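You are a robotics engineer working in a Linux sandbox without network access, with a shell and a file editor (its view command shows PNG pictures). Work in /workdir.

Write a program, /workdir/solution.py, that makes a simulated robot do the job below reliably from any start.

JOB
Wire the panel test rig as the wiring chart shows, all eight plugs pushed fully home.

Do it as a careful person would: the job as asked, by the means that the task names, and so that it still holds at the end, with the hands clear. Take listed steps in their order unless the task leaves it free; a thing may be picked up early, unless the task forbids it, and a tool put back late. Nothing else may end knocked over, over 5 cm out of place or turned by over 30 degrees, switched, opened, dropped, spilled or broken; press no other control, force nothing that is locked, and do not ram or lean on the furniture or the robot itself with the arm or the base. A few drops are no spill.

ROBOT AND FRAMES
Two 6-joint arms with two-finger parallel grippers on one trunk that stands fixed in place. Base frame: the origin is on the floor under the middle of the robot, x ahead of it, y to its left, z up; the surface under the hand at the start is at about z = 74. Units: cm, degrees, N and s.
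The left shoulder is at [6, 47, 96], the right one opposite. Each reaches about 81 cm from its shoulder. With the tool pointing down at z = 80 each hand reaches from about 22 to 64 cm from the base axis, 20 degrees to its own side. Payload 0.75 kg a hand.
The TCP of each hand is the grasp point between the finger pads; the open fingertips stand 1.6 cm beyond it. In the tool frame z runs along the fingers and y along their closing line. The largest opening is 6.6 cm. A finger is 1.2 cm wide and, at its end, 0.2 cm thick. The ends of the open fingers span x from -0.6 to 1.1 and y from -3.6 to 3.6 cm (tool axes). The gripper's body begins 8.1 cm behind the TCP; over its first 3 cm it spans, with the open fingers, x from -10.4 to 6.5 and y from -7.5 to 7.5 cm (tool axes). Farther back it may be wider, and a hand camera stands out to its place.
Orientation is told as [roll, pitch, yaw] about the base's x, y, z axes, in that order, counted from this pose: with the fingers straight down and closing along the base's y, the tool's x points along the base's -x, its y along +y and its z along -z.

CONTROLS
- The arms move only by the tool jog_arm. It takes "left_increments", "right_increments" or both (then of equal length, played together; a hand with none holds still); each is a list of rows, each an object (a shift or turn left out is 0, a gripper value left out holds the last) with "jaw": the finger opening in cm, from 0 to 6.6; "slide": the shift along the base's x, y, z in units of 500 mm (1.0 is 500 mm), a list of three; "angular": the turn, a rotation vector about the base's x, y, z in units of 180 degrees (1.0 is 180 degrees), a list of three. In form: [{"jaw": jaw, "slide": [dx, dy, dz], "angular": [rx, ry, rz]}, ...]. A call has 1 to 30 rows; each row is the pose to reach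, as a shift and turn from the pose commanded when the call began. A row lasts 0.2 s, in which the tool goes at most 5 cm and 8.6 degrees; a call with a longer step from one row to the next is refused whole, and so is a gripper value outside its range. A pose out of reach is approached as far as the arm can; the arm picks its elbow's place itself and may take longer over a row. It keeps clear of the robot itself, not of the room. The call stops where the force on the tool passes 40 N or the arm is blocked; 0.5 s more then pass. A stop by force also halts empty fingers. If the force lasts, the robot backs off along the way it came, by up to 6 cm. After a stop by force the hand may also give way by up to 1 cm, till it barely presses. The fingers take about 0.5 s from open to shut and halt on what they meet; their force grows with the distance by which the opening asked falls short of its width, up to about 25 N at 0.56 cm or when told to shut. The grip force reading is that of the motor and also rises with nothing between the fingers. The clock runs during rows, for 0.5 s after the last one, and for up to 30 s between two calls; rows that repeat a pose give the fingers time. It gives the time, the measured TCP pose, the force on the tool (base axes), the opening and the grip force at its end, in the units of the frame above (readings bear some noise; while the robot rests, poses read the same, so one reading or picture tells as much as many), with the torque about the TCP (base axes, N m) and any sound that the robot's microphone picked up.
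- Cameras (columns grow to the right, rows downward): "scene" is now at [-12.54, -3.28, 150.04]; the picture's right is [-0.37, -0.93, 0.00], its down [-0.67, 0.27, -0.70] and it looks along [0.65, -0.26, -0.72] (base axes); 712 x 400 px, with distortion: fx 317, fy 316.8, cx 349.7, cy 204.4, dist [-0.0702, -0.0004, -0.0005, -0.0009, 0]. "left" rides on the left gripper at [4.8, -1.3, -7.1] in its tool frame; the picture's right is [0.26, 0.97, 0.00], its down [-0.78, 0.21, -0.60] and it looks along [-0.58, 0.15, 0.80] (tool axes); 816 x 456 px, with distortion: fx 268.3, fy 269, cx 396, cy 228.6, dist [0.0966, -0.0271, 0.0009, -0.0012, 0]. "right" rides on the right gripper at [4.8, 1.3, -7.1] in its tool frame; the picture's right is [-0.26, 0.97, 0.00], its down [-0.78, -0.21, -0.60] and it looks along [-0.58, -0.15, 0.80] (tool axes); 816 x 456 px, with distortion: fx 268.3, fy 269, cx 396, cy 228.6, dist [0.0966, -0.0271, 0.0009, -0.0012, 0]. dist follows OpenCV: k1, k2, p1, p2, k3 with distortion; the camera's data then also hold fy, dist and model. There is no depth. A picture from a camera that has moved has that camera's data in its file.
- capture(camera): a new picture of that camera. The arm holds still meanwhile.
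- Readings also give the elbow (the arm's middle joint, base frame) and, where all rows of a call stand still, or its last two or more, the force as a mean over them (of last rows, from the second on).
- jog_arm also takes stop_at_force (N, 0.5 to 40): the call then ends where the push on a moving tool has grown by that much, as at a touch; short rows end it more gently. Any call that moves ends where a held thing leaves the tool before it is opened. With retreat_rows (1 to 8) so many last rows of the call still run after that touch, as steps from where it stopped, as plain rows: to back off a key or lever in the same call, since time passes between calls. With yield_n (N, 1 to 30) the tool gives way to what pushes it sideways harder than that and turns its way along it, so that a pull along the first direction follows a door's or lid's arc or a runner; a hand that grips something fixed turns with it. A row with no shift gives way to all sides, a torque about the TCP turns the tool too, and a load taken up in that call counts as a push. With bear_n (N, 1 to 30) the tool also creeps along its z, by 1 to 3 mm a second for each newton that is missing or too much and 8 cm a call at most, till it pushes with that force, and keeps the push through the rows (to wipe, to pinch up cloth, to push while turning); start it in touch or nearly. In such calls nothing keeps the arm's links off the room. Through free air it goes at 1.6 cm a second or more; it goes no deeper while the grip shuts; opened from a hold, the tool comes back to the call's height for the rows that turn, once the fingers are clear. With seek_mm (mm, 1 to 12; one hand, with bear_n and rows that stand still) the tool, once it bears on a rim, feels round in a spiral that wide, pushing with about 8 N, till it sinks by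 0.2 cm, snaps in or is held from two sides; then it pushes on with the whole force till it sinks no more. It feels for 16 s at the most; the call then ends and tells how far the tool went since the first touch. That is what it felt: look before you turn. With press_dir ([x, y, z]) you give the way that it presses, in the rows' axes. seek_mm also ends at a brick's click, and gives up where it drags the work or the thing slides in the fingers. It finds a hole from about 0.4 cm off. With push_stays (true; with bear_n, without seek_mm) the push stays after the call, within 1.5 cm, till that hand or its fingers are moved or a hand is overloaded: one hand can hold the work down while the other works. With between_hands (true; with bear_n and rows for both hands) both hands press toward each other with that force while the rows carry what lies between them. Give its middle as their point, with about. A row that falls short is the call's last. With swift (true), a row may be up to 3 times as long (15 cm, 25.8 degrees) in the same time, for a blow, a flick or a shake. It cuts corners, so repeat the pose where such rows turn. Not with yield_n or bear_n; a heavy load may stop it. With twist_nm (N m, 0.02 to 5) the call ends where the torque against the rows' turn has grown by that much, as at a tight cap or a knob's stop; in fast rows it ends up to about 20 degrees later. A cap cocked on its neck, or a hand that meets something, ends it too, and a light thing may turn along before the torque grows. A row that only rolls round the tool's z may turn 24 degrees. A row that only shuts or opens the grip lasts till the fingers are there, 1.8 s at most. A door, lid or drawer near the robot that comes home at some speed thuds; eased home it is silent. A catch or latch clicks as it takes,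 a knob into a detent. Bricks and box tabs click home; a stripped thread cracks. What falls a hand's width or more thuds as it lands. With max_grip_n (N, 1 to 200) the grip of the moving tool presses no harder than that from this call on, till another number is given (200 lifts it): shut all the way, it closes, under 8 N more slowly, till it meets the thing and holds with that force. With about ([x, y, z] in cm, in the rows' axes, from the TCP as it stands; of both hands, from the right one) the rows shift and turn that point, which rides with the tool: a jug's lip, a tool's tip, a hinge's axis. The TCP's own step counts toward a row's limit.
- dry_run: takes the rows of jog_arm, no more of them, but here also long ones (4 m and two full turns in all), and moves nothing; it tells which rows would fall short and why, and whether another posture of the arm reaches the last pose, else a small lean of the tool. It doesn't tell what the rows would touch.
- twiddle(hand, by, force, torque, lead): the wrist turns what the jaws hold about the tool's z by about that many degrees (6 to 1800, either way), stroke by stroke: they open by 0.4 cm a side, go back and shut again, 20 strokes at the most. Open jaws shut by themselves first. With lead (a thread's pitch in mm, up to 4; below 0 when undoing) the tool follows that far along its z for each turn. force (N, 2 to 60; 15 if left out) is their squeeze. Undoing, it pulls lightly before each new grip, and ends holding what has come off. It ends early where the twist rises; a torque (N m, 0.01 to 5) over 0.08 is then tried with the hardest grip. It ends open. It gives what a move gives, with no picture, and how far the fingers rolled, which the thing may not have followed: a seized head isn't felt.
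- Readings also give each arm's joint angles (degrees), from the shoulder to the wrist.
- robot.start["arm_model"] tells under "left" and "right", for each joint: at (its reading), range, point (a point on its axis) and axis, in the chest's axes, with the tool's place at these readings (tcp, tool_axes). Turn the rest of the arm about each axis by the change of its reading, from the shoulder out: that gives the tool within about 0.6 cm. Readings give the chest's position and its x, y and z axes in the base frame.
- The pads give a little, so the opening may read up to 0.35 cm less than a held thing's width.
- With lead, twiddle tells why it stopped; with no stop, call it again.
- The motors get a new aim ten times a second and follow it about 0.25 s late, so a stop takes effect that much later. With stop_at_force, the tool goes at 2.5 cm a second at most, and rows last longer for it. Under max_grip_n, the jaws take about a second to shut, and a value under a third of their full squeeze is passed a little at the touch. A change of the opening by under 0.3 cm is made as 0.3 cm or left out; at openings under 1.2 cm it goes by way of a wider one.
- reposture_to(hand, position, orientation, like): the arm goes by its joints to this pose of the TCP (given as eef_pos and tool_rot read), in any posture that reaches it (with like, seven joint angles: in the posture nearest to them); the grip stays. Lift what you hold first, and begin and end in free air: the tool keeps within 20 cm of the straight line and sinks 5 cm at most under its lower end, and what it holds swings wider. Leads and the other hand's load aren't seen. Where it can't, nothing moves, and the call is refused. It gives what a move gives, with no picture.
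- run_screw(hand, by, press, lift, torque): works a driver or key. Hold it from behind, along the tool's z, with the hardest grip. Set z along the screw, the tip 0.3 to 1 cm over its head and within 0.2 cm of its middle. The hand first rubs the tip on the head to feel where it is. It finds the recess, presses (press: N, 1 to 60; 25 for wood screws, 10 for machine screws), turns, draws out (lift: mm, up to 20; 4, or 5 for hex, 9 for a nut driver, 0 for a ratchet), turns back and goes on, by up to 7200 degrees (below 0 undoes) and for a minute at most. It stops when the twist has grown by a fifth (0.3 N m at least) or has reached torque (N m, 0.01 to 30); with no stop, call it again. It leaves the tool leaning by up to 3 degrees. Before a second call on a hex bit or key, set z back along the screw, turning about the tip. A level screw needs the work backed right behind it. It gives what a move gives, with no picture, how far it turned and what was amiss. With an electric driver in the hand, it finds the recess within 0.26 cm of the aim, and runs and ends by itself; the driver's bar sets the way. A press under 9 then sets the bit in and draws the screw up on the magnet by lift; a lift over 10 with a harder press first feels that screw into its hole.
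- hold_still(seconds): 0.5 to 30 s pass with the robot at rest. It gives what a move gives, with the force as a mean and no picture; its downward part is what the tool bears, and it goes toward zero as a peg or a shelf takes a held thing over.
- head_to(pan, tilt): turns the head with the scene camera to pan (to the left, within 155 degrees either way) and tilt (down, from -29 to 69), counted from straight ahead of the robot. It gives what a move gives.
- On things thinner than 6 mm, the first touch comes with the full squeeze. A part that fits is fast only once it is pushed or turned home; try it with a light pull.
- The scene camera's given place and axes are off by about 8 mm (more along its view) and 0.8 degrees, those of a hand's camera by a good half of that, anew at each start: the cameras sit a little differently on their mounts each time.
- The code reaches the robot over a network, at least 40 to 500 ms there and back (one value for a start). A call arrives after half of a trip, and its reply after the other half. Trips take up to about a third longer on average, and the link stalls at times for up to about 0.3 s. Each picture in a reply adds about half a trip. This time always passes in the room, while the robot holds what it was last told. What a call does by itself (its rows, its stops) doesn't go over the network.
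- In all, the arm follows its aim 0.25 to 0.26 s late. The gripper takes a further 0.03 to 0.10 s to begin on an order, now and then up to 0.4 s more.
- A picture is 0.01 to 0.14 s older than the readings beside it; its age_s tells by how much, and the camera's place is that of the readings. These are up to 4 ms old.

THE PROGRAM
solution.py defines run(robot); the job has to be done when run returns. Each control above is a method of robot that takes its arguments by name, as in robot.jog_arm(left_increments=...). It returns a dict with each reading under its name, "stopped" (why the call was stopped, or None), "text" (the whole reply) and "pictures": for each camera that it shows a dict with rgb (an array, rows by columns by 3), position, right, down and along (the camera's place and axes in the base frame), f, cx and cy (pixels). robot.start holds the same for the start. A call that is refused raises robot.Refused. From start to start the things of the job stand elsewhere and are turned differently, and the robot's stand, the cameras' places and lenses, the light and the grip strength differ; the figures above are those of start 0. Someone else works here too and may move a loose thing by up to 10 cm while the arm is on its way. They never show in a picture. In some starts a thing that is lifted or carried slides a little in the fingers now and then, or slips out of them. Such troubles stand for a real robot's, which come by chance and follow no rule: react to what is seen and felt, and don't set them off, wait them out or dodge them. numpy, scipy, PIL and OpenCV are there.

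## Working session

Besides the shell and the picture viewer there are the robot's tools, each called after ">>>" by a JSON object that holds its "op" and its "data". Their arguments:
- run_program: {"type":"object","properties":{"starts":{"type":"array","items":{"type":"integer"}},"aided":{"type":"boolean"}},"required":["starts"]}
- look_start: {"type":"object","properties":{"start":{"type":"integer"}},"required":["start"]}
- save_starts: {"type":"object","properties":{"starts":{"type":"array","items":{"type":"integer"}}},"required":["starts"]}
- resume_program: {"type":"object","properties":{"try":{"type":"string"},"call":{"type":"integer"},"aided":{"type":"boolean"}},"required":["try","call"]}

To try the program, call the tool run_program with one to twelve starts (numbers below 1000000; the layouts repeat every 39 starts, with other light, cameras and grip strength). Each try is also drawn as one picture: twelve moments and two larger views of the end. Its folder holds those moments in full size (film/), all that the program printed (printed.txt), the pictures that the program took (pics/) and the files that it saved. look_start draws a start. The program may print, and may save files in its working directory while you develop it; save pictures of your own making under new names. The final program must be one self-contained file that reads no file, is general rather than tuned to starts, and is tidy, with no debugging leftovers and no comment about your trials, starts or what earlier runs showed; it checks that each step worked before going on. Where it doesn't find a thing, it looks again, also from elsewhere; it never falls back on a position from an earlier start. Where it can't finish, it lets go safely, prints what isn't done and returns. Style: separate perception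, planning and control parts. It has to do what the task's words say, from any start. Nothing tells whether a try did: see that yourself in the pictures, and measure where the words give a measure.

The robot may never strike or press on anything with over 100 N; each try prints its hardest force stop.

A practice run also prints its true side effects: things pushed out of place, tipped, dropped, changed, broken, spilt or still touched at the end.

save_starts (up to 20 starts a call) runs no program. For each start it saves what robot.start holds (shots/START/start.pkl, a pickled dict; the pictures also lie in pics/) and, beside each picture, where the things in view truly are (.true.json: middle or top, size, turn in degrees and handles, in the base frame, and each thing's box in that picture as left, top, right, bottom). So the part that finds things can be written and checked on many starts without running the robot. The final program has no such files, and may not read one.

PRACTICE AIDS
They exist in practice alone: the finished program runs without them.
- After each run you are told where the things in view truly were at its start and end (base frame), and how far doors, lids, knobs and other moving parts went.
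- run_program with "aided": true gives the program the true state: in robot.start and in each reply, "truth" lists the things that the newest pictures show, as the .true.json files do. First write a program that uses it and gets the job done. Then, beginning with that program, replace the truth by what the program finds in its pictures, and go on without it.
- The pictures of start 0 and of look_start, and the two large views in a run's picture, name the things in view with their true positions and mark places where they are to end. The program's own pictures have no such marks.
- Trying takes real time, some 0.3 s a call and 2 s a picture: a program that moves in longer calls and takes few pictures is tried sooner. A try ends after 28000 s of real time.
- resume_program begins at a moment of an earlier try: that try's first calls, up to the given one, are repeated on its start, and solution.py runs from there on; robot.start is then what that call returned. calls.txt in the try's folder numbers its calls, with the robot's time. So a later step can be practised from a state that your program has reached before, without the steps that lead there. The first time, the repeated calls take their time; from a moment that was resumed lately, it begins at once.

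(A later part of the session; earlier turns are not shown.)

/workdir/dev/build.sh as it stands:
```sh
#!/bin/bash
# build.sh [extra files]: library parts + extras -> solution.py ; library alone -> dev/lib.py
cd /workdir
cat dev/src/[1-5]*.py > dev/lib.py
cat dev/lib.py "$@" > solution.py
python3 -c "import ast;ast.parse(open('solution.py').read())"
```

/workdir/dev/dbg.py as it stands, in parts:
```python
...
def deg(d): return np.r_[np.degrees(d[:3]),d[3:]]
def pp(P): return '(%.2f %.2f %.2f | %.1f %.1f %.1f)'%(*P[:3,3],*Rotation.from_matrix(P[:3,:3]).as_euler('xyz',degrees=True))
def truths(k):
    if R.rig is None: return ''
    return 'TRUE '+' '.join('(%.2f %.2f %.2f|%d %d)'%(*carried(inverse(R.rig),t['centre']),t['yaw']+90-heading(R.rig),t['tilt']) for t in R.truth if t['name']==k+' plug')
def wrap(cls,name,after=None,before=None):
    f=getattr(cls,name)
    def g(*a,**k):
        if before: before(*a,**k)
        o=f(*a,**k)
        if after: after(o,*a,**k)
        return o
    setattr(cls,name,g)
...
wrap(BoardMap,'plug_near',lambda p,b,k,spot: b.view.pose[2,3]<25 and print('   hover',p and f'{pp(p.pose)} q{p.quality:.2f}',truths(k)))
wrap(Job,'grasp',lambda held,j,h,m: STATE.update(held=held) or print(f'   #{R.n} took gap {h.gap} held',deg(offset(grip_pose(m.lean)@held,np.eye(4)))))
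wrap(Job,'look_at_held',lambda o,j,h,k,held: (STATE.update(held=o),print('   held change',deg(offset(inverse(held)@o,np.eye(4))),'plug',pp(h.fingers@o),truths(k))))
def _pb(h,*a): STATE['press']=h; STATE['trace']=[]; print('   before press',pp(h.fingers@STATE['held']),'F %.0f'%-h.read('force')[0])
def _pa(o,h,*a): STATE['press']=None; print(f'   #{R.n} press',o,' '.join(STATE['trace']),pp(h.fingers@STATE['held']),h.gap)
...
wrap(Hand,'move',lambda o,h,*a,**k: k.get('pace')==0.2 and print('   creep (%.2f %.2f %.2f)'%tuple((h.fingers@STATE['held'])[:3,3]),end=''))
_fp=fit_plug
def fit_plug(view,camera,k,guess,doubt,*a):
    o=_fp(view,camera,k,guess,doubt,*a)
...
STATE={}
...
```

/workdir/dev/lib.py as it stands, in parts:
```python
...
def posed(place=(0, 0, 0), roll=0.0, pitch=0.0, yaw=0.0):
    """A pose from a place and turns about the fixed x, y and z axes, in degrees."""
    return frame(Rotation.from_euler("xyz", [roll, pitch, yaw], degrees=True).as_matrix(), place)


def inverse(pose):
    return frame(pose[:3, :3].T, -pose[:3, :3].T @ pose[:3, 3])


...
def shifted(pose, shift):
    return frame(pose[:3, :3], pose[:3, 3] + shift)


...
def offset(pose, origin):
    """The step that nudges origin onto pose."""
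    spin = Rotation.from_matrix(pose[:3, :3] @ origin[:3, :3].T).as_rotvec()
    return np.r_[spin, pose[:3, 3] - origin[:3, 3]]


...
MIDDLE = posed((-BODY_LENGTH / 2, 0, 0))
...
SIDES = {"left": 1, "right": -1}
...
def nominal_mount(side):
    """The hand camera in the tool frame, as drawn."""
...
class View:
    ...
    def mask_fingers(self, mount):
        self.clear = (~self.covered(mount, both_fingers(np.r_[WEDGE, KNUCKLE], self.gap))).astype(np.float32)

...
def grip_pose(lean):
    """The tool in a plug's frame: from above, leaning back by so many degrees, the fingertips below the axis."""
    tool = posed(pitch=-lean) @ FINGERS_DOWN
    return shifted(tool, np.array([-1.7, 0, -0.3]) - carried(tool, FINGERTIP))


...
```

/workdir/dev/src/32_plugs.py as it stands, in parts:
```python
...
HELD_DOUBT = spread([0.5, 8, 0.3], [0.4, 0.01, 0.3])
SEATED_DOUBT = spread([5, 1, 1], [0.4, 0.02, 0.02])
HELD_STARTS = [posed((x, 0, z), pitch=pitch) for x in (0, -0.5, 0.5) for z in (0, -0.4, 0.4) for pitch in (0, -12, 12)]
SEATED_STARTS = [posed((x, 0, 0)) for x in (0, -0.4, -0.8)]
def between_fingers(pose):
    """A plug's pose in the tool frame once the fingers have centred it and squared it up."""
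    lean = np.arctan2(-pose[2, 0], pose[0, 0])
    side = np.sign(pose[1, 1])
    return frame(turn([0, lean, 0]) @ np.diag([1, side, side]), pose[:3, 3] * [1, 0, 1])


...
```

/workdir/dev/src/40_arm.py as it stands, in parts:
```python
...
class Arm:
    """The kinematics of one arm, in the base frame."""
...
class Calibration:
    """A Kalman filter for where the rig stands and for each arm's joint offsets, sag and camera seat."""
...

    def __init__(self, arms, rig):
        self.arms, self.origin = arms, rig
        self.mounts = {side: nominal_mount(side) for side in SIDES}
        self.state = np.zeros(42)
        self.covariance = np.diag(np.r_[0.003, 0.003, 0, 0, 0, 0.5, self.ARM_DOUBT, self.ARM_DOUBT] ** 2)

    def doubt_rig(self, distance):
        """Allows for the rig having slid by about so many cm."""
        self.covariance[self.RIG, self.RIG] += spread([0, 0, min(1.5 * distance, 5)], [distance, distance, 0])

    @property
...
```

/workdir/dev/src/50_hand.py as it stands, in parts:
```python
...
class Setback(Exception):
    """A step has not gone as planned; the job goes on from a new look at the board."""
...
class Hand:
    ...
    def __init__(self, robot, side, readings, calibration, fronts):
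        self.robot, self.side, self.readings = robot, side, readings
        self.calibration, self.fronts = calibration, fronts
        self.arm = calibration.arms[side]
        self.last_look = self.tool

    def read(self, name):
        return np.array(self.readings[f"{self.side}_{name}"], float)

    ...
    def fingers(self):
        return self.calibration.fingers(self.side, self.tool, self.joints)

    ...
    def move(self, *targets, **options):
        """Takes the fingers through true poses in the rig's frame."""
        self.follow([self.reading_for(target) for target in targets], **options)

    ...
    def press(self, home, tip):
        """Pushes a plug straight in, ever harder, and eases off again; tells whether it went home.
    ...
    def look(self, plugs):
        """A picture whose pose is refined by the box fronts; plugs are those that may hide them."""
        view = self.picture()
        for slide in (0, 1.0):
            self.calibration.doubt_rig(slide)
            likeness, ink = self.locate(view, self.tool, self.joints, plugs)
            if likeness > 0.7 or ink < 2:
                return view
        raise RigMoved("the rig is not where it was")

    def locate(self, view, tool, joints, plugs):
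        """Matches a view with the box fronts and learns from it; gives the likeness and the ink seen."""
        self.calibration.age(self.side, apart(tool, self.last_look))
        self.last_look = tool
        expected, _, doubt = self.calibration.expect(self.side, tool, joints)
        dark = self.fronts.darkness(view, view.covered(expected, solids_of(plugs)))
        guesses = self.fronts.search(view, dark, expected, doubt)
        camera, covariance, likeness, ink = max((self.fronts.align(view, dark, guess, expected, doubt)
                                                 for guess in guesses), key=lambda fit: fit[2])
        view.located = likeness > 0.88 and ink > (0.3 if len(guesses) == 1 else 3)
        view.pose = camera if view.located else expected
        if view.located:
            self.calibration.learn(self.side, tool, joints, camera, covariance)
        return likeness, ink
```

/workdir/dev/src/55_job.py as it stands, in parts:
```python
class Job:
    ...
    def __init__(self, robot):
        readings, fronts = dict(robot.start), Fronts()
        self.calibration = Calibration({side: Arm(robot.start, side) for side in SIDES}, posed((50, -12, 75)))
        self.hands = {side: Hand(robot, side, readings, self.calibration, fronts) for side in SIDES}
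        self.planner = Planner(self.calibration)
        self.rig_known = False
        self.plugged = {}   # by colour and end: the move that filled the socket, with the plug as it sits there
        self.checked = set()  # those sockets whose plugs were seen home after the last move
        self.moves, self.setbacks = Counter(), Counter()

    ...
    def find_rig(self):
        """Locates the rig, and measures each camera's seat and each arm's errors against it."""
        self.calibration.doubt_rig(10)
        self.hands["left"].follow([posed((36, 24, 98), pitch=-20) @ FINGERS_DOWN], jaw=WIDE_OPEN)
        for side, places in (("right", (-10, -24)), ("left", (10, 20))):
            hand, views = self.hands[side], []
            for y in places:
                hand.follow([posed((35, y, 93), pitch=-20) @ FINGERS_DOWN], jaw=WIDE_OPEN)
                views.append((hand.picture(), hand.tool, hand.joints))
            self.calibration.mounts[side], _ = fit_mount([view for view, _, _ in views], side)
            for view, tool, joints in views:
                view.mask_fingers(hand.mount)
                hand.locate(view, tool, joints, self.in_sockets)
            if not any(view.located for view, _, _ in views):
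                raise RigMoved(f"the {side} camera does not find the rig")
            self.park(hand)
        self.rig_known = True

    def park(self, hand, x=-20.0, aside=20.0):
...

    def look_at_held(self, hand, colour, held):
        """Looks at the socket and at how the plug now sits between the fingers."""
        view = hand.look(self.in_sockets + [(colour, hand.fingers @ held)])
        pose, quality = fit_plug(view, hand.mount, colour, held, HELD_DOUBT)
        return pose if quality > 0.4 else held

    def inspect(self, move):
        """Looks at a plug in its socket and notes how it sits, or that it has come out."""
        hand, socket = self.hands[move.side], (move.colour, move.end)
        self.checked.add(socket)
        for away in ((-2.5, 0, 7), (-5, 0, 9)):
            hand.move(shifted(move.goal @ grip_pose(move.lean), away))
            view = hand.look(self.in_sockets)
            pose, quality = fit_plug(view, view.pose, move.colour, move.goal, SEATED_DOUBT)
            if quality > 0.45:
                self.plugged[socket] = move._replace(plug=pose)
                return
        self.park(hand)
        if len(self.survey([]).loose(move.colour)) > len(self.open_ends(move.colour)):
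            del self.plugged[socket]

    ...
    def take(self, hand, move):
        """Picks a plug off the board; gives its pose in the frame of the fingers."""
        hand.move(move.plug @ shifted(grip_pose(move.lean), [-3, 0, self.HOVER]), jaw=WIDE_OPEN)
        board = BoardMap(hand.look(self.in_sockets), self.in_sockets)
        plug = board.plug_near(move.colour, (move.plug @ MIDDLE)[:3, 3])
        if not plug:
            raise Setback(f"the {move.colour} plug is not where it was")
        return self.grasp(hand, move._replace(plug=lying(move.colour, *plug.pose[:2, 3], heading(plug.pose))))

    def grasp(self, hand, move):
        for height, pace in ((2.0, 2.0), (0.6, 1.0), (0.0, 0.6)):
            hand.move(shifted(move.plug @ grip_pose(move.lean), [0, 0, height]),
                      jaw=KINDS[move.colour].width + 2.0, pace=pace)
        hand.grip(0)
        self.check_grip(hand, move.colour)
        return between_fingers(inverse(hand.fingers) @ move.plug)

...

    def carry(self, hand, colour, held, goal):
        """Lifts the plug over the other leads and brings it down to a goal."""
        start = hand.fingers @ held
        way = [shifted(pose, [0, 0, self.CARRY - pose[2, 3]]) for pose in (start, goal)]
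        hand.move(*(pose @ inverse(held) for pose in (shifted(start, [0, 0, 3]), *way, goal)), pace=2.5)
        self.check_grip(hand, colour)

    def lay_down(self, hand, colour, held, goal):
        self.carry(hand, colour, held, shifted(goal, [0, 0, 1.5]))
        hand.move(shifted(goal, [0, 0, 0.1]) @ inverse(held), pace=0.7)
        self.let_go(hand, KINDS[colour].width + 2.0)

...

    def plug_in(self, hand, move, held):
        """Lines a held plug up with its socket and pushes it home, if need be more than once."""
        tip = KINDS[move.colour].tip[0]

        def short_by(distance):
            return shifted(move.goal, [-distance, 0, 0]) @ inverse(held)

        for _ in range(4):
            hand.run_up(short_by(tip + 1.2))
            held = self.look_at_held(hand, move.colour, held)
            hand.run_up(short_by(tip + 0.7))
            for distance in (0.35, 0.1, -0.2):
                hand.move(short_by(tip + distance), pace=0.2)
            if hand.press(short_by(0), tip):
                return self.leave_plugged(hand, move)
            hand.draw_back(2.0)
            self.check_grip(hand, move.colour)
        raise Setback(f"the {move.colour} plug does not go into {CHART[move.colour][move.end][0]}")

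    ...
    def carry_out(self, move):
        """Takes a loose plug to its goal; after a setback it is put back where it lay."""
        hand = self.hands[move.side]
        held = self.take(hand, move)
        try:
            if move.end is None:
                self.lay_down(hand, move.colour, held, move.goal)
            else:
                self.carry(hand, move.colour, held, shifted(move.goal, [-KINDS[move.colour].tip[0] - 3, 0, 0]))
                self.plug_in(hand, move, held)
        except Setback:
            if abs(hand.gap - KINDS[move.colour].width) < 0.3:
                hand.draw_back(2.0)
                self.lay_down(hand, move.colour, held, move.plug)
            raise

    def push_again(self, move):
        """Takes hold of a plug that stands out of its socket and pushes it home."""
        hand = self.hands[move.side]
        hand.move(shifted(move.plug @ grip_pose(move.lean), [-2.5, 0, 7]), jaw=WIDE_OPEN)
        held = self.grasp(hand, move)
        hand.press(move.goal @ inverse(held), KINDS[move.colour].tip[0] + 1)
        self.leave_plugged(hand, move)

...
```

```bash
cd /workdir && python3 - <<'E'
p='dev/src/40_arm.py'; s=open(p).read()
s=s.replace('''    def __init__(self, arms, rig):
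        self.arms, self.origin = arms, rig
        self.mounts = {side: nominal_mount(side) for side in SIDES}
        self.state = np.zeros(42)
        self.covariance = np.diag(np.r_[0.003, 0.003, 0, 0, 0, 0.5, self.ARM_DOUBT, self.ARM_DOUBT] ** 2)
''','''    def __init__(self, arms, rig):
        self.arms, self.mounts = arms, {side: nominal_mount(side) for side in SIDES}
        self.start_over(rig)

    def start_over(self, rig):
        """Forgets all but that the rig stands somewhere about this pose."""
        self.origin, self.state = rig, np.zeros(42)
        self.covariance = np.diag(np.r_[0.003, 0.003, 0, 0, 0, 0.5, self.ARM_DOUBT, self.ARM_DOUBT] ** 2)
        self.doubt_rig(10)
''')
open(p,'w').write(s)

p='dev/src/50_hand.py'; s=open(p).read()
s=s.replace("if likeness > 0.7 or ink < 2:","if likeness > 0.6 or ink < 2:")
s=s.replace("view.located = likeness > 0.88 and ink > (0.3 if len(guesses) == 1 else 3)","view.located = likeness > 0.8 and ink > 0.3 if len(guesses) == 1 else likeness > 0.87 and ink > 3")
s=s.replace('''        self.last_look = self.tool

''','''        self.last_look = self.tool
        self.held = None  # the pose of the plug between the fingers, in their frame

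''')
open(p,'w').write(s)

p='dev/src/55_job.py'; s=open(p).read()
def rep(a,b):
    global s
    assert a in s,a
    s=s.replace(a,b)
rep('''        self.calibration = Calibration({side: Arm(robot.start, side) for side in SIDES}, posed((50, -12, 75)))
''','''        self.search_about = posed((50, -12, 75))  # the bench before the robot
        self.stances = itertools.cycle(((35, 93, -20), (37, 89, -28), (40, 95, -20)))  # x, z and pitch for the search
        self.calibration = Calibration({side: Arm(robot.start, side) for side in SIDES}, self.search_about)
''')
rep('''        self.calibration.doubt_rig(10)
        self.hands["left"]''','''        self.calibration.start_over(self.search_about)
        x, z, pitch = next(self.stances)
        self.hands["left"]''')
rep("posed((35, y, 93), pitch=-20)","posed((x, y, z), pitch=pitch)")
rep('''            for view, tool, joints in views:
                view.mask_fingers(hand.mount)
                hand.locate(view, tool, joints, self.in_sockets)
''','''            for view, tool, joints in views + views[:1]:
                if not view.located:
                    view.mask_fingers(hand.mount)
                    hand.locate(view, tool, joints, self.in_sockets)
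''')
rep('''        self.rig_known = True
''','''        self.rig_known, self.search_about = True, self.calibration.rig
''')
rep('''    def look_at_held(self, hand, colour, held):
        """Looks at the socket and at how the plug now sits between the fingers."""
        view = hand.look(self.in_sockets + [(colour, hand.fingers @ held)])
        pose, quality = fit_plug(view, hand.mount, colour, held, HELD_DOUBT)
        return pose if quality > 0.4 else held
''','''    def look_at_held(self, hand, move):
        """Looks at the socket and at how the plug now sits between the fingers."""
        view = hand.look(self.in_sockets + [(move.colour, hand.fingers @ hand.held)])
        pose, quality = refit_plug(view, hand.mount, move.colour, hand.held, HELD_DOUBT, HELD_STARTS)
        hand.held = pose if quality > 0.5 else hand.held
        slip = offset(grip_pose(move.lean) @ hand.held @ MIDDLE, MIDDLE)
        if quality < 0.5 or np.linalg.norm(slip[:3]) > np.radians(18) or np.linalg.norm(slip[3:]) > 0.95:
            raise Setback(f"the {move.colour} plug has slid in the fingers")
''')
rep("fit_plug(view, view.pose, move.colour, move.goal, SEATED_DOUBT)","refit_plug(view, view.pose, move.colour, move.goal, SEATED_DOUBT, SEATED_STARTS)")
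rep('''        """Picks a plug off the board; gives its pose in the frame of the fingers."""''','''        """Looks closely at a plug and picks it off the board."""''')
rep("        return self.grasp(hand, move._replace(","        self.grasp(hand, move._replace(")
rep("        return between_fingers(inverse(hand.fingers) @ move.plug)","        hand.held = between_fingers(inverse(hand.fingers) @ move.plug)")
rep('''    def carry(self, hand, colour, held, goal):''','''    def carry(self, hand, colour, goal):''')
rep("start = hand.fingers @ held","start = hand.fingers @ hand.held")
rep("hand.move(*(pose @ inverse(held) for pose","hand.move(*(pose @ inverse(hand.held) for pose")
rep('''    def lay_down(self, hand, colour, held, goal):
        self.carry(hand, colour, held, shifted(goal, [0, 0, 1.5]))
        hand.move(shifted(goal, [0, 0, 0.1]) @ inverse(held), pace=0.7)''','''    def lay_down(self, hand, colour, goal):
        self.carry(hand, colour, shifted(goal, [0, 0, 1.5]))
        hand.move(shifted(goal, [0, 0, 0.1]) @ inverse(hand.held), pace=0.7)''')
rep("def plug_in(self, hand, move, held):","def plug_in(self, hand, move):")
rep("[-distance, 0, 0]) @ inverse(held)","[-distance, 0, 0]) @ inverse(hand.held)")
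rep("held = self.look_at_held(hand, move.colour, held)","self.look_at_held(hand, move)")
rep("        held = self.take(hand, move)\n","        self.take(hand, move)\n")
rep("self.lay_down(hand, move.colour, held, move.goal)","self.lay_down(hand, move.colour, move.goal)")
rep("self.carry(hand, move.colour, held, shifted","self.carry(hand, move.colour, shifted")
rep("self.plug_in(hand, move, held)","self.plug_in(hand, move)")
rep("self.lay_down(hand, move.colour, held, move.plug)","self.lay_down(hand, move.colour, move.plug)")
rep('''        held = self.grasp(hand, move)
        hand.press(move.goal @ inverse(held),''','''        self.grasp(hand, move)
        hand.press(move.goal @ inverse(hand.held),''')
open(p,'w').write(s)

p='dev/dbg.py'; s=open(p).read()
rep("wrap(Job,'grasp',lambda held,j,h,m: STATE.update(held=held) or print(f'   #{R.n} took gap {h.gap} held',deg(offset(grip_pose(m.lean)@held,np.eye(4)))))","wrap(Job,'grasp',lambda o,j,h,m: print(f'   #{R.n} took gap {h.gap} held',deg(offset(grip_pose(m.lean)@h.held,np.eye(4)))))")
rep("wrap(Job,'look_at_held',lambda o,j,h,k,held: (STATE.update(held=o),print('   held change',deg(offset(inverse(held)@o,np.eye(4))),'plug',pp(h.fingers@o),truths(k))))","wrap(Job,'look_at_held',lambda o,j,h,m: print('   held change',deg(offset(inverse(STATE['held'])@h.held,np.eye(4))),'plug',pp(h.fingers@h.held),truths(m.colour)),lambda j,h,m: STATE.update(held=h.held))")
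s=s.replace("h.fingers@STATE['held']","h.fingers@h.held")
rep('''_fp=fit_plug
def fit_plug(view''','''_fp=refit_plug
def refit_plug(view''')
open(p,'w').write(s)
E
dev/build.sh dev/dbg.py; grep -n "held" dev/src/55_job.py | head -40; python3 dev/t16.py 1 2>&1 | tail -5
```

```text
71:    def look_at_held(self, hand, move):
73:        view = hand.look(self.in_sockets + [(move.colour, hand.fingers @ hand.held)])
74:        pose, quality = refit_plug(view, hand.mount, move.colour, hand.held, HELD_DOUBT, HELD_STARTS)
75:        hand.held = pose if quality > 0.5 else hand.held
76:        slip = offset(grip_pose(move.lean) @ hand.held @ MIDDLE, MIDDLE)
112:        hand.held = between_fingers(inverse(hand.fingers) @ move.plug)
121:        start = hand.fingers @ hand.held
123:        hand.move(*(pose @ inverse(hand.held) for pose in (shifted(start, [0, 0, 3]), *way, goal)), pace=2.5)
128:        hand.move(shifted(goal, [0, 0, 0.1]) @ inverse(hand.held), pace=0.7)
137:        """Lines a held plug up with its socket and pushes it home, if need be more than once."""
141:            return shifted(move.goal, [-distance, 0, 0]) @ inverse(hand.held)
145:            self.look_at_held(hand, move)
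181:        hand.press(move.goal @ inverse(hand.held), KINDS[move.colour].tip[0] + 1)
13 47.8 -17.5 n=16 0.44s  r1R!r15 w0R! b1L(-15,17) b0L(-13,23) b1R(-8,-0) b0R/30(-5,5) b1R! b0R! r0R/30(-15,23) r0L!r-15 y0R(-8,-10) y1R(-15,-18) y0R(-15,9) y1R! y0R!r30 w1R!
36 47.9 -22.5 n=15 0.46s  r1R! w0R! b1R/30(-8,18) b0L(-13,23) b1R(-8,-0) b0R(-5,5) b1R! b0R! r0R/30!r30 y0R(-8,-10) y1R(-15,-17) y0R(-15,9) y1R! y0R!r30 w1R!
 0 49.1 -21.3 n=16 0.45s  r1R!r15 w0R! b1L/30(-15,17) b0L(-13,23) b1R(-8,-0) b0R(-5,5) b1R! b0R! r0R/30(-15,28) r0L!r-15 y0R(-8,-10) y1R(-15,-17) y0R(-15,9) y1R! y0R!r30 w1R!
23 49.1 -21.0 n=17 0.39s  r1R!r15 w0R! b1L/30(-15,17) b0L(-13,23) b1R(-8,-0) b0R(-5,5) b1R! b0R! r0R/30(-15,27) r0L/0(-8,33) r0L!r-15 y0R(-8,-10) y1R(-15,-17) y0R(-15,9) y1R! y0R!r30 w1R!
19 49.9 -21.0 n=16 0.40s  r1R!r15 w0R! b1L/30(-15,17) b0L(-15,23) b1R(-10,-0) b0R(-5,5) b1R! b0R! r0R/30(-15,26) r0L!r-30 y0R(-8,-10) y1R(-15,-17) y0R(-15,9) y1R! y0R!r30 w1R!
```

>>> {"op": "run_program", "data": {"starts": [50,39,58,52], "aided": true}}

```text
start 50: the program ran to its end; ended at 706 s after 389 calls; force stops 0; side effects: none; picture: runs/017_start50/film.png
truly, at the start (base frame, cm): blue signal lead middle [23.7, 14.5, 75.3]; blue plug middle [33.8, 19.0, 75.6], turned -90.0 degrees; blue plug middle [33.8, 10.0, 75.6], turned -90.0 degrees; red power lead middle [23.7, -3.5, 75.3]; red plug middle [33.9, 1.0, 75.6], turned -90.0 degrees; red plug middle [33.9, -8.0, 75.6], turned -90.0 degrees; white lamp lead middle [23.7, -21.5, 75.3]; white plug middle [33.8, -17.0, 75.6], turned -90.0 degrees; white plug middle [33.8, -26.0, 75.6], turned -90.0 degrees; yellow keypad lead middle [23.7, -39.5, 75.3]; yellow plug middle [34.1, -35.0, 75.6], turned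 -90.0 degrees; yellow plug middle [34.1, -44.0, 75.6], turned -90.0 degrees; panel test rig middle [32.8, -12.5, 78.3], turned -90.0 degrees; wiring chart middle [60.8, -21.2, 87.3], turned -92.0 degrees
truly, at the end (base frame, cm): blue signal lead middle [31.9, -22.7, 76.5]; blue plug middle [41.4, -14.5, 78.2], turned -89.0 degrees; blue plug middle [41.8, -30.6, 78.2], turned -90.0 degrees; red power lead middle [31.5, 5.4, 76.4]; red plug middle [40.7, 14.8, 78.2], turned -88.0 degrees; red plug middle [41.2, -3.7, 78.2], turned -89.0 degrees; white lamp lead middle [31.8, -28.5, 76.5]; white plug middle [41.5, -19.9, 78.2], turned -89.0 degrees; white plug middle [41.4, -37.5, 78.1], turned -93.0 degrees; yellow keypad lead middle [31.2, -2.1, 76.6]; yellow plug middle [41.2, 4.8, 78.2], turned -88.0 degrees; yellow plug middle [41.6, -8.9, 78.2], turned -89.0 degrees; panel test rig middle [33.8, -12.8, 78.3], turned -89.0 degrees; wiring chart middle [60.8, -21.2, 87.3], turned -92.0 degrees
pic69 r like 0.817 ink 4.4 [ 0.09 -0.09 -0.07  0.01  0.02  0.01] 
#341 t=603 pic69 survey w(-6.0,-13.8,1,q1.0)
MOVE white right lean 20 (-6.04 -13.82 0.60 | -0.1 0.0 0.9) -> (0.00 -25.00 3.20 | 0.0 0.0 0.0) end 1
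   #343 pic70 r like 0.983 ink 3.4 [-0.07  0.12  0.04 -0.01  0.01 -0.06] 
   hover (-6.06 -13.79 0.60 | -0.1 0.1 1.5) q1.00 TRUE (-1.45 -7.20 3.20|0 91) (-7.45 -13.80 0.60|2 90)
   #347 took gap 1.48 held [ 0.    0.07  0.   -0.06  0.    0.01]
   #350 pic71 r like 0.991 ink 2.1 [ 0.04 -0.08 -0.01  0.02  0.    0.07] 
   heldfit q0.90
   held change [-0.02  0.77 -0.09 -0.02 -0.   -0.05] plug (-2.79 -25.17 2.86 | -0.2 1.4 -0.6) TRUE (-1.45 -7.20 3.20|0 91) (-4.15 -25.20 2.90|-1 89)
   creep (-1.36 -25.09 3.22)   creep (-0.98 -24.99 3.04)   creep (-0.89 -24.99 3.09)   before press (-0.89 -24.99 3.09 | -0.1 0.3 0.1) F 8
   #363 press True -0.75/8 -0.69/10 -0.67/14 -0.65/14 -0.50/14 -0.42/19 0.31/18 1.21/14 1.21/-8 (1.21 -25.13 3.81 | 0.7 -1.2 -0.2) 1.48
   #367 pic72 r like 0.725 ink 6.0 [0. 0. 0. 0. 0. 0.] NOT LOCATED
   inspect white (0.21 -24.97 3.20 | 3.9 -0.1 0.2) q0.47 TRUE (-1.38 -7.23 3.20|0 91) (-1.78 -24.83 3.10|-4 92)
   #370 pic73 r like 0.900 ink 10.4 [-0.08  0.02 -1.38 -0.72  0.41 -0.01] 
   inspect red (0.00 8.99 3.20 | -2.2 -0.1 -0.8) q1.00 TRUE (-1.57 27.48 3.20|1 90) (-1.39 8.97 3.20|0 91)
   #373 pic74 r like 0.970 ink 10.4 [ 0.05 -0.    0.07 -0.05  0.01  0.01] 
   inspect white (-0.06 -7.19 3.22 | 9.1 -0.4 0.4) q0.82 TRUE (-1.38 -7.23 3.20|0 91) (-1.78 -24.83 3.10|-4 92)
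   #376 pic75 r like 0.967 ink 7.6 [-0.05  0.21  0.01  0.03  0.01  0.05] 
   inspect blue (-0.03 -17.98 3.20 | 0.1 -0.3 -1.4) q1.00 TRUE (-1.38 -1.83 3.20|0 90) (-1.26 -17.94 3.20|-1 91)
   #379 pic76 r like 0.963 ink 11.9 [ 0.05 -0.03  0.01  0.02 -0.01 -0.  ] 
   inspect blue (0.00 -1.81 3.20 | 1.1 -0.0 0.4) q1.00 TRUE (-1.38 -1.83 3.20|0 90) (-1.26 -17.94 3.20|-1 91)
   #382 pic77 l like 0.991 ink 3.9 [ 0.09 -0.07 -0.02 -0.1  -0.02 -0.01] 
   inspect red (0.01 27.50 3.20 | 0.9 0.0 0.8) q1.00 TRUE (-1.57 27.48 3.20|1 90) (-1.39 8.97 3.20|0 91)
   #385 pic78 r like 0.985 ink 5.5 [-0.04 -0.03  0.03  0.02  0.   -0.02] 
   inspect yellow (0.03 17.48 3.20 | 10.9 0.0 -0.0) q1.00 TRUE (-1.24 17.47 3.20|1 90) (-1.08 3.76 3.20|0 90)
   #388 pic79 r like 0.959 ink 13.6 [ 0.06 -0.03 -0.1   0.01  0.01 -0.  ] 
   inspect yellow (0.02 3.80 3.20 | -1.9 0.1 -0.1) q1.00 TRUE (-1.24 17.47 3.20|1 90) (-1.08 3.76 3.20|0 90)
All eight plugs are home.
calls 389 pics 79 cpu 54 time 705.9

start 39: the program ran to its end; ended at 704 s after 408 calls; force stops 0; side effects: none; picture: runs/017_start39/film.png
truly, at the start (base frame, cm): blue signal lead middle [40.0, 5.8, 75.3]; blue plug middle [50.2, 10.2, 75.6], turned -90.0 degrees; blue plug middle [50.2, 1.2, 75.6], turned -90.0 degrees; red power lead middle [40.0, -12.3, 75.3]; red plug middle [50.2, -7.8, 75.6], turned -90.0 degrees; red plug middle [50.2, -16.8, 75.6], turned -90.0 degrees; white lamp lead middle [40.0, -30.2, 75.3]; white plug middle [50.1, -25.8, 75.6], turned -90.0 degrees; white plug middle [50.1, -34.8, 75.6], turned -90.0 degrees; yellow keypad lead middle [39.9, -48.2, 75.3]; yellow plug middle [50.4, -43.8, 75.6], turned -90.0 degrees; yellow plug middle [50.4, -52.8, 75.6], turned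 -90.0 degrees; panel test rig middle [49.1, -21.3, 78.3], turned -90.0 degrees
truly, at the end (base frame, cm): blue signal lead middle [46.9, -31.3, 76.5]; blue plug middle [56.7, -23.1, 78.2], turned -90.0 degrees; blue plug middle [56.6, -39.2, 78.2], turned -92.0 degrees; red power lead middle [47.2, -3.1, 76.4]; red plug middle [56.7, 6.2, 78.2], turned -90.0 degrees; red plug middle [56.7, -12.3, 78.2], turned -90.0 degrees; white lamp lead middle [47.0, -37.1, 76.6]; white plug middle [56.7, -28.5, 78.2], turned -90.0 degrees; white plug middle [56.6, -46.3, 78.1], turned -90.0 degrees; yellow keypad lead middle [46.8, -10.6, 76.7]; yellow plug middle [57.0, -3.8, 78.2], turned -90.0 degrees; yellow plug middle [56.9, -17.5, 78.2], turned -90.0 degrees; panel test rig middle [49.2, -21.3, 78.3], turned -90.0 degrees
0.02 -0.01  0.01] 
   #363 pic75 r like 0.863 ink 8.2 [ 0.07 -0.03  0.01  0.01  0.02  0.01] 
#363 t=612 pic75 survey w(-6.4,-13.6,1,q0.7)
MOVE white right lean 20 (-6.42 -13.63 0.60 | -0.0 0.0 1.1) -> (0.00 -25.00 3.20 | 0.0 0.0 0.0) end 1
   #365 pic76 r like 0.980 ink 3.8 [-0.04  0.03  0.05 -0.05  0.03  0.  ] 
   hover (-6.44 -13.50 0.59 | -0.0 0.2 3.3) q0.99 TRUE (-1.35 -7.20 3.20|0 91) (-7.85 -13.50 0.60|3 90)
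   #369 took gap 1.5 held [ 0.    0.09  0.   -0.21  0.   -0.1 ]
   #372 pic77 r like 0.990 ink 2.4 [0.03 0.12 0.03 0.02 0.01 0.03] 
   heldfit q0.79
   held change [ 0.03  1.48  0.14 -0.09  0.01 -0.02] plug (-2.87 -24.94 2.87 | 0.1 2.1 0.3) TRUE (-1.35 -7.20 3.20|0 91) (-4.15 -24.90 2.90|0 89)
   creep (-1.23 -25.14 3.12)   creep (-1.01 -25.02 3.15)   creep (-0.88 -24.98 3.19)   before press (-0.88 -24.98 3.19 | 0.6 0.5 -0.4) F 11
   #382 press True -0.74/5 -0.64/15 -0.58/17 -0.52/22 -0.23/16* -0.16/1 (-0.16 -24.99 3.24 | -0.1 -0.6 -0.0) 1.5
   #386 pic78 r like 0.984 ink 4.1 [ 0.1   0.1   0.04  0.02 -0.06 -0.06] 
   inspect white (-0.12 -24.97 3.22 | 6.5 -0.6 0.8) q0.77 TRUE (-1.45 -7.20 3.20|0 91) (-1.55 -25.00 3.10|0 92)
   #389 pic79 r like 0.969 ink 6.5 [ 0.02 -0.06 -0.1   0.08  0.08  0.02] 
   inspect red (0.01 9.00 3.20 | -1.7 0.0 -0.4) q1.00 TRUE (-1.45 27.50 3.20|0 90) (-1.45 9.00 3.20|0 90)
   #392 pic80 r like 0.975 ink 10.5 [ 0.06 -0.02  0.09 -0.01  0.    0.02] 
   inspect white (-0.04 -7.19 3.22 | 7.9 -0.4 0.6) q0.91 TRUE (-1.45 -7.20 3.20|0 91) (-1.55 -25.00 3.10|0 92)
   #395 pic81 r like 0.965 ink 11.3 [ 0.    0.02 -0.06 -0.   -0.01  0.  ] 
   inspect blue (0.01 -1.81 3.20 | 1.0 -0.1 0.4) q1.00 TRUE (-1.45 -1.80 3.20|0 91) (-1.55 -17.90 3.20|-2 91)
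   #398 pic82 r like 0.973 ink 7.4 [-0.06  0.13  0.01  0.01  0.02 -0.  ] 
   inspect blue (-0.05 -17.99 3.20 | 0.6 -0.3 -1.5) q1.00 TRUE (-1.45 -1.80 3.20|0 91) (-1.55 -17.90 3.20|-2 91)
   #401 pic83 l like 0.990 ink 6.8 [-0.01  0.12 -0.13 -0.06  0.01 -0.  ] 
   inspect red (0.00 27.51 3.19 | -12.2 0.3 0.6) q1.00 TRUE (-1.45 27.50 3.20|0 90) (-1.45 9.00 3.20|0 90)
   #404 pic84 r like 0.967 ink 10.9 [ 0.01 -0.07 -0.03  0.01  0.02 -0.02] 
   inspect yellow (0.01 3.80 3.19 | -1.3 0.1 -0.1) q1.00 TRUE (-1.15 17.50 3.20|0 90) (-1.25 3.80 3.20|0 90)
   #407 pic85 r like 0.990 ink 5.5 [-0.02 -0.11 -0.06  0.02 -0.02  0.01] 
   inspect yellow (0.03 17.51 3.19 | 28.2 0.4 0.2) q1.00 TRUE (-1.15 17.50 3.20|0 90) (-1.25 3.80 3.20|0 90)
All eight plugs are home.
calls 408 pics 85 cpu 52 time 704.0

start 58: the program ran to its end; ended at 839 s after 453 calls; force stops 1, the hardest at 40 N; side effects: none; picture: runs/017_start58/film.png
truly, at the start (base frame, cm): blue signal lead middle [40.7, 6.0, 75.3]; blue plug middle [50.8, 10.5, 75.6], turned -90.0 degrees; blue plug middle [50.9, 1.5, 75.6], turned -90.0 degrees; red power lead middle [40.7, -12.0, 75.3]; red plug middle [50.9, -7.5, 75.6], turned -90.0 degrees; red plug middle [50.9, -16.5, 75.6], turned -90.0 degrees; white lamp lead middle [40.8, -30.0, 75.3]; white plug middle [50.9, -25.5, 75.6], turned -90.0 degrees; white plug middle [50.9, -34.5, 75.6], turned -90.0 degrees; yellow keypad lead middle [40.8, -48.0, 75.3]; yellow plug middle [51.2, -43.5, 75.6], turned -90.0 degrees; yellow plug middle [51.2, -52.5, 75.6], turned -90.0 degrees; panel test rig middle [49.9, -21.0, 78.3], turned -90.0 degrees
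truly, at the end (base frame, cm): blue signal lead middle [47.7, -31.1, 76.5]; blue plug middle [57.5, -22.8, 78.2], turned -90.0 degrees; blue plug middle [57.5, -39.0, 78.2], turned -91.0 degrees; red power lead middle [47.9, -2.8, 76.4]; red plug middle [57.5, 6.5, 78.2], turned -90.0 degrees; red plug middle [57.5, -12.0, 78.2], turned -90.0 degrees; white lamp lead middle [47.9, -36.9, 76.6]; white plug middle [57.5, -28.2, 78.1], turned -90.0 degrees; white plug middle [57.5, -46.0, 78.1], turned -90.0 degrees; yellow keypad lead middle [47.5, -10.4, 76.7]; yellow plug middle [57.7, -3.5, 78.2], turned -90.0 degrees; yellow plug middle [57.7, -17.2, 78.2], turned -90.0 degrees; panel test rig middle [49.9, -21.0, 78.3], turned -90.0 degrees; wiring chart middle [77.9, -20.9, 87.3], turned -92.0 degrees
r like 0.899 ink 7.7 [ 0.06 -0.12  0.    0.02  0.02  0.01] 
#408 t=740 pic84 survey y(-14.1,16.7,66,q0.5) w(-6.4,-13.5,2,q0.7)
MOVE white right lean 20 (-6.44 -13.55 0.60 | -0.0 0.1 2.4) -> (0.00 -25.00 3.20 | 0.0 0.0 0.0) end 1
   #410 pic85 r like 0.987 ink 3.7 [-0.02 -0.02  0.07 -0.08  0.04  0.01] 
   hover (-6.45 -13.51 0.59 | -0.2 0.3 3.2) q1.00 TRUE (-1.35 -7.20 3.10|0 92) (-7.75 -13.60 0.60|3 90)
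   #414 took gap 1.5 held [ 0.    0.47  0.   -0.25  0.   -0.13]
   #417 pic86 r like 0.993 ink 2.3 [-0.08  0.15  0.16  0.03 -0.01  0.03] 
   heldfit q0.86
   held change [ 0.    0.29  0.02 -0.04  0.01  0.02] plug (-2.78 -25.03 2.63 | -0.2 1.4 0.6) TRUE (-1.35 -7.20 3.10|0 92) (-4.05 -25.00 2.60|0 90)
   creep (-1.17 -25.04 3.19)   creep (-0.99 -24.98 3.20)   creep (-0.87 -24.99 3.19)   before press (-0.87 -24.99 3.19 | -0.0 0.3 -0.1) F 12
   #427 press True -0.80/12 -0.65/13 -0.58/18 -0.49/22 -0.08/18* -0.06/4 (-0.06 -24.99 3.22 | -0.2 -0.5 -0.1) 1.5
   #431 pic87 r like 0.988 ink 4.2 [-0.01 -0.03 -0.08  0.01 -0.   -0.04] 
   inspect white (-0.05 -24.98 3.22 | 4.1 -0.5 0.5) q0.82 TRUE (-1.35 -7.20 3.10|0 92) (-1.35 -25.00 3.10|0 92)
   #434 pic88 r like 0.978 ink 7.8 [ 0.1   0.13 -0.07  0.02  0.02 -0.01] 
   inspect red (0.00 8.99 3.20 | -1.6 -0.1 -0.7) q1.00 TRUE (-1.35 27.50 3.20|0 90) (-1.35 9.00 3.20|0 91)
   #437 pic89 r like 0.983 ink 10.6 [ 0.    0.08  0.06 -0.02 -0.01  0.  ] 
   inspect white (-0.06 -7.20 3.22 | 4.5 -0.5 0.4) q0.90 TRUE (-1.35 -7.20 3.10|0 92) (-1.35 -25.00 3.10|0 92)
   #440 pic90 r like 0.982 ink 7.9 [-0.09  0.14 -0.02  0.01  0.01  0.04] 
   inspect blue (-0.03 -17.99 3.20 | 0.4 -0.3 -1.4) q1.00 TRUE (-1.35 -1.80 3.20|0 91) (-1.35 -18.00 3.20|-1 91)
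   #443 pic91 r like 0.979 ink 11.3 [ 0.14 -0.03  0.06  0.01  0.02  0.01] 
   inspect blue (0.01 -1.82 3.20 | 0.4 -0.3 0.1) q1.00 TRUE (-1.35 -1.80 3.20|0 91) (-1.35 -18.00 3.20|-1 91)
   #446 pic92 l like 0.993 ink 5.9 [ 0.03  0.14  0.05 -0.09 -0.02 -0.04] 
   inspect red (0.01 27.51 3.19 | -11.0 0.5 0.8) q1.00 TRUE (-1.35 27.50 3.20|0 90) (-1.35 9.00 3.20|0 91)
   #449 pic93 r like 0.978 ink 12.5 [ 0.03 -0.08  0.01 -0.   -0.   -0.05] 
   inspect yellow (-0.01 3.80 3.20 | -2.1 0.0 -0.3) q1.00 TRUE (-1.15 17.50 3.20|0 90) (-1.15 3.80 3.20|0 90)
   #452 pic94 r like 0.991 ink 5.5 [ 0.04 -0.01 -0.14  0.01  0.   -0.  ] 
   inspect yellow (0.03 17.51 3.19 | 28.9 0.2 0.2) q1.00 TRUE (-1.15 17.50 3.20|0 90) (-1.15 3.80 3.20|0 90)
All eight plugs are home.
calls 453 pics 94 cpu 52 time 839.2

start 52: the program ran to its end; ended at 661 s after 383 calls; force stops 0; side effects: none; picture: runs/017_start52/film.png
truly, at the start (base frame, cm): blue signal lead middle [38.7, 9.5, 75.3]; blue plug middle [48.8, 14.0, 75.6], turned -90.0 degrees; blue plug middle [48.8, 5.0, 75.6], turned -90.0 degrees; red power lead middle [38.7, -8.5, 75.3]; red plug middle [48.9, -4.0, 75.6], turned -90.0 degrees; red plug middle [48.9, -13.0, 75.6], turned -90.0 degrees; white lamp lead middle [38.7, -26.5, 75.3]; white plug middle [48.8, -22.0, 75.6], turned -90.0 degrees; white plug middle [48.8, -31.0, 75.6], turned -90.0 degrees; yellow keypad lead middle [38.7, -44.5, 75.3]; yellow plug middle [49.1, -40.0, 75.6], turned -90.0 degrees; yellow plug middle [49.1, -49.0, 75.6], turned -90.0 degrees; panel test rig middle [47.8, -17.5, 78.3], turned -90.0 degrees
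truly, at the end (base frame, cm): blue signal lead middle [45.6, -27.6, 76.5]; blue plug middle [55.4, -19.3, 78.2], turned -90.0 degrees; blue plug middle [55.3, -35.4, 78.2], turned -91.0 degrees; red power lead middle [45.9, 0.7, 76.3]; red plug middle [55.4, 10.0, 78.2], turned -90.0 degrees; red plug middle [55.4, -8.5, 78.2], turned -90.0 degrees; white lamp lead middle [45.7, -33.4, 76.6]; white plug middle [55.3, -24.7, 78.1], turned -90.0 degrees; white plug middle [55.4, -42.5, 78.2], turned -90.0 degrees; yellow keypad lead middle [45.5, -6.9, 76.7]; yellow plug middle [55.6, 0.0, 78.2], turned -90.0 degrees; yellow plug middle [55.6, -13.7, 78.2], turned -90.0 degrees; panel test rig middle [47.8, -17.5, 78.3], turned -90.0 degrees
 
   #337 pic75 r like 0.848 ink 4.4 [-0.06  0.01 -0.06  0.   -0.02 -0.  ] 
#337 t=570 pic75 survey w(-6.3,-13.6,2,q0.9)
MOVE white right lean 20 (-6.35 -13.57 0.60 | -0.1 0.0 2.1) -> (0.00 -25.00 3.20 | 0.0 0.0 0.0) end 1
   #339 pic76 r like 0.983 ink 3.8 [ 0.07  0.01 -0.06 -0.04  0.02  0.  ] 
   hover (-6.43 -13.50 0.60 | -0.1 0.1 4.0) q1.00 TRUE (-1.45 -7.20 3.10|0 92) (-7.75 -13.60 0.60|4 90)
   #343 took gap 1.48 held [ 0.    0.81  0.   -0.4   0.   -0.25]
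   #346 pic77 r like 0.990 ink 2.3 [ 0.02  0.1   0.01  0.04 -0.02 -0.  ] 
   heldfit q0.81
   held change [ 0.17  1.97  0.04 -0.11  0.01  0.01] plug (-2.63 -25.02 2.79 | 0.1 2.9 -0.2) TRUE (-1.45 -7.20 3.10|0 92) (-3.85 -25.10 2.80|0 89)
   creep (-1.31 -24.99 3.14)   creep (-1.04 -25.00 3.19)   creep (-0.91 -24.97 3.18)   before press (-0.91 -24.97 3.18 | 0.2 0.2 0.0) F 11
   #357 press True -0.84/8 -0.75/12 -0.64/14 -0.53/19 -0.22/16 -0.05/26* -0.05/8 (-0.05 -24.99 3.22 | -0.1 0.1 -0.1) 1.48
   #361 pic78 r like 0.973 ink 3.6 [ 0.08 -0.03  0.03 -0.   -0.01 -0.  ] 
   inspect white (-0.04 -24.98 3.21 | 5.6 -0.3 0.7) q0.82 TRUE (-1.45 -7.20 3.10|0 92) (-1.35 -25.00 3.20|0 91)
   #364 pic79 r like 0.988 ink 6.1 [-0.01  0.01 -0.06  0.03 -0.01  0.01] 
   inspect red (-0.00 8.99 3.20 | 11.0 0.1 -0.6) q1.00 TRUE (-1.35 27.50 3.20|0 90) (-1.35 9.00 3.20|0 91)
   #367 pic80 r like 0.979 ink 8.2 [-0.   -0.04 -0.    0.02  0.02  0.02] 
   inspect white (-0.11 -7.18 3.22 | 5.8 -0.4 0.7) q0.83 TRUE (-1.45 -7.20 3.10|0 92) (-1.35 -25.00 3.20|0 91)
   #370 pic81 r like 0.974 ink 7.8 [ 0.    0.2  -0.02  0.03 -0.01  0.01] 
   inspect blue (-0.03 -17.98 3.20 | -0.2 -0.1 -1.5) q1.00 TRUE (-1.35 -1.80 3.20|0 90) (-1.45 -17.90 3.20|-1 90)
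   #373 pic82 r like 0.967 ink 10.6 [ 0.02 -0.01  0.07 -0.02 -0.01  0.03] 
   inspect blue (0.01 -1.81 3.19 | 0.6 0.1 0.2) q1.00 TRUE (-1.35 -1.80 3.20|0 90) (-1.45 -17.90 3.20|-1 90)
   #376 pic83 l like 0.989 ink 8.0 [-0.12  0.23 -0.02  0.02 -0.03  0.02] 
   inspect red (0.01 27.51 3.19 | -11.4 0.3 0.7) q1.00 TRUE (-1.35 27.50 3.20|0 90) (-1.35 9.00 3.20|0 91)
   #379 pic84 r like 0.965 ink 10.9 [ 0.04 -0.05  0.    0.01 -0.01 -0.02] 
   inspect yellow (0.01 3.80 3.20 | -2.4 -0.0 -0.2) q1.00 TRUE (-1.15 17.50 3.20|0 90) (-1.15 3.80 3.20|0 90)
   #382 pic85 r like 0.989 ink 5.5 [-0.07 -0.12  0.02 -0.02  0.03 -0.04] 
   inspect yellow (0.03 17.50 3.19 | 28.3 0.3 0.1) q1.00 TRUE (-1.15 17.50 3.20|0 90) (-1.15 3.80 3.20|0 90)
All eight plugs are home.
calls 383 pics 85 cpu 61 time 660.9
```

```bash
cd /workdir && dev/brief.sh 017
```

```text
== 017_start39
 rR(-6,5,0)![ok 5st 23N 0.02*] wR(-6,-5,-0)!<held -4deg 0.19 -0.13>[MISS 8st 33N -0.19]<held 8deg -0.31 0.03>[ok 5st 23N -0.07*] bL(-6,31,-1)>(-13,28) bL/30(-6,22,-0)>(-12,20) bR(-12,21,9)>(-5,3) bR/30(-12,29,50)>(-13,10) bR(-6,3,8)>(-13,-10) bR(-13,11,21)!<heldfit q0.54>[ok 6st 19N 0.03*] bR(-12,-12,-28)![ok 5st 21N 0.00*] rR/30(-6,13,-7)>(-15,27) rL/0(-15,27,64)>(-8,33) rL(-8,34,60)![ok 5st 23N 0.05*] yR(-7,-23,-1)>(-10,-9) yR(-7,-32,-24)>(-15,-18) yR(-10,-10,4)>(-15,9) yR(-15,-18,-38)![MISS 8st 34N -0.39][ok 7st 26N 0.08*] yR(-15,10,40)![ok 5st 23N 0.05*] wR(-6,-14,1)![ok 5st 22N -0.16*]
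  All eight plugs are home.
  calls 408 pics 85 cpu 52 time 704.0

== 017_start50
<pic2 like 0.798 ink 22.8> rR(-7,5,-0)![ok 6st 19N -0.00*] wR(-6,-4,-0)![MISS 5st 14N -0.82][ok 6st 18N 0.01*] bL/0(-6,22,-1)>(-13,9) bL(-7,32,17)>(-8,18) bR/0(-12,10,-35)>(-5,-2) bR(-6,18,13)>(-5,3) bR(-5,-2,-11)![ok 7st 22N 0.08*] bR(-5,3,38)![ok 7st 21N 0.05*] rL(-6,14,-2)![ok 6st 19N 0.02*] yR(-7,-23,-2)>(-10,-9) yR(-6,-32,-22)>(-8,-21) yR(-10,-9,31)>(-8,6) yR(-7,-21,-37)>(-8,1) yR(-8,5,11)!
     #290 ['stopped in row 3 (right hand): the arm was blocked; the commanded pose is now the measured one']
[MISS 8st 24N -0.51]<held 5deg 0.01 -0.20>[ok 6st 23N 0.08*] yR(-7,1,-31)![ok 7st 23N 0.03*] wR(-6,-14,1)![ok 8st 19N 1.21]<pic72 like 0.725 ink 6.0><insp 0.21 q0.47>
  All eight plugs are home.
  calls 389 pics 79 cpu 54 time 705.9

== 017_start52
<pic4 like 0.718 ink 5.1><pic4 like 0.988 ink 2.7><pic4 like 0.718 ink 5.1>
  Setback: the left camera does not find the rig.
<pic8 like 0.671 ink 6.1><pic8 like 0.991 ink 1.8><pic8 like 0.672 ink 6.1>
  Setback: the left camera does not find the rig.
 rR(-6,5,0)![ok 5st 21N 0.01*] wR(-6,-4,-1)![ok 5st 16N -0.09*] bL/30(-7,22,-0)>(-10,18) bL(-6,31,-0)>(-15,24) bR/30(-10,18,8)>(-8,-1) bR/30(-14,25,51)>(-5,4) bR(-8,-1,-18)![ok 6st 21N 0.05*] bR(-5,4,43)![ok 6st 21N 0.02*] rR/30(-6,14,-3)>(-15,23) rL(-15,23,54)![ok 5st 18N 0.04*] yR(-7,-23,-1)>(-10,-9) yR(-7,-32,-22)>(-15,-18) yR(-10,-10,3)>(-15,9) yR(-15,-19,-40)![ok 7st 24N 0.05*] yR(-15,10,41)![ok 6st 25N 0.05*] wR(-6,-14,2)![ok 6st 26N -0.05*]
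  All eight plugs are home.
  calls 383 pics 85 cpu 61 time 660.9

== 017_start58
 rR(-6,4,0)![ok 7st 27N 0.06*] wR(-6,-5,-1)!<held -6deg 0.10 0.05>[MISS 8st 31N -0.08]<held 5deg -0.19 0.02>[ok 5st 20N -0.06*] bL(-6,32,0)>(-13,28) bR/30(-7,23,10)>(-5,3)
     #105 ['stopped in row 8 (right hand): the held thing left the tool; the commanded pose is now the measured one']
  Setback: stopped in row 8 (right hand): the held thing left the tool; the commanded pose is now the measured one.
 bL(-12,28,6)>(-13,23) bR(-6,18,2)>(-5,-2) bR(-11,24,50)>(-5,3) bR(-5,-2,-10)![ok 6st 22N 0.09*] bR(-5,3,37)![ok 6st 24N 0.04*] rR/30(-6,14,-4)>(-15,27) rL(-15,27,60)!
  Setback: the fingers do not hold the red plug.
 rL(-16,28,64)!
  Setback: the red plug has slid in the fingers.
 rL(-16,28,66)!
  Setback: a pose is out of the left hand's reach.
 rL/0(-16,28,65)>(-8,33) rL/30(-8,34,59)!<held -6deg 0.07 0.04>[ok 6st 24N 0.06*] yR(-7,-23,-1)>(-10,-9) yR(-7,-32,-22)>(-15,-18) yR(-10,-10,2)>(-15,9) yR(-15,-19,-37)!
     #359 ['heard: snap', 'stopped in row 3 (right hand): the force on the tool passed its limit at 40 N (the readings are from after the stop); the commanded pose is now the measured one']
[ok 9st 31N 0.06*] yR(-15,11,42)![MISS 7st 36N -0.27][ok 5st 23N 0.08*] wR(-6,-14,2)![ok 5st 22N -0.06*]
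  All eight plugs are home.
  calls 453 pics 94 cpu 52 time 839.2
```

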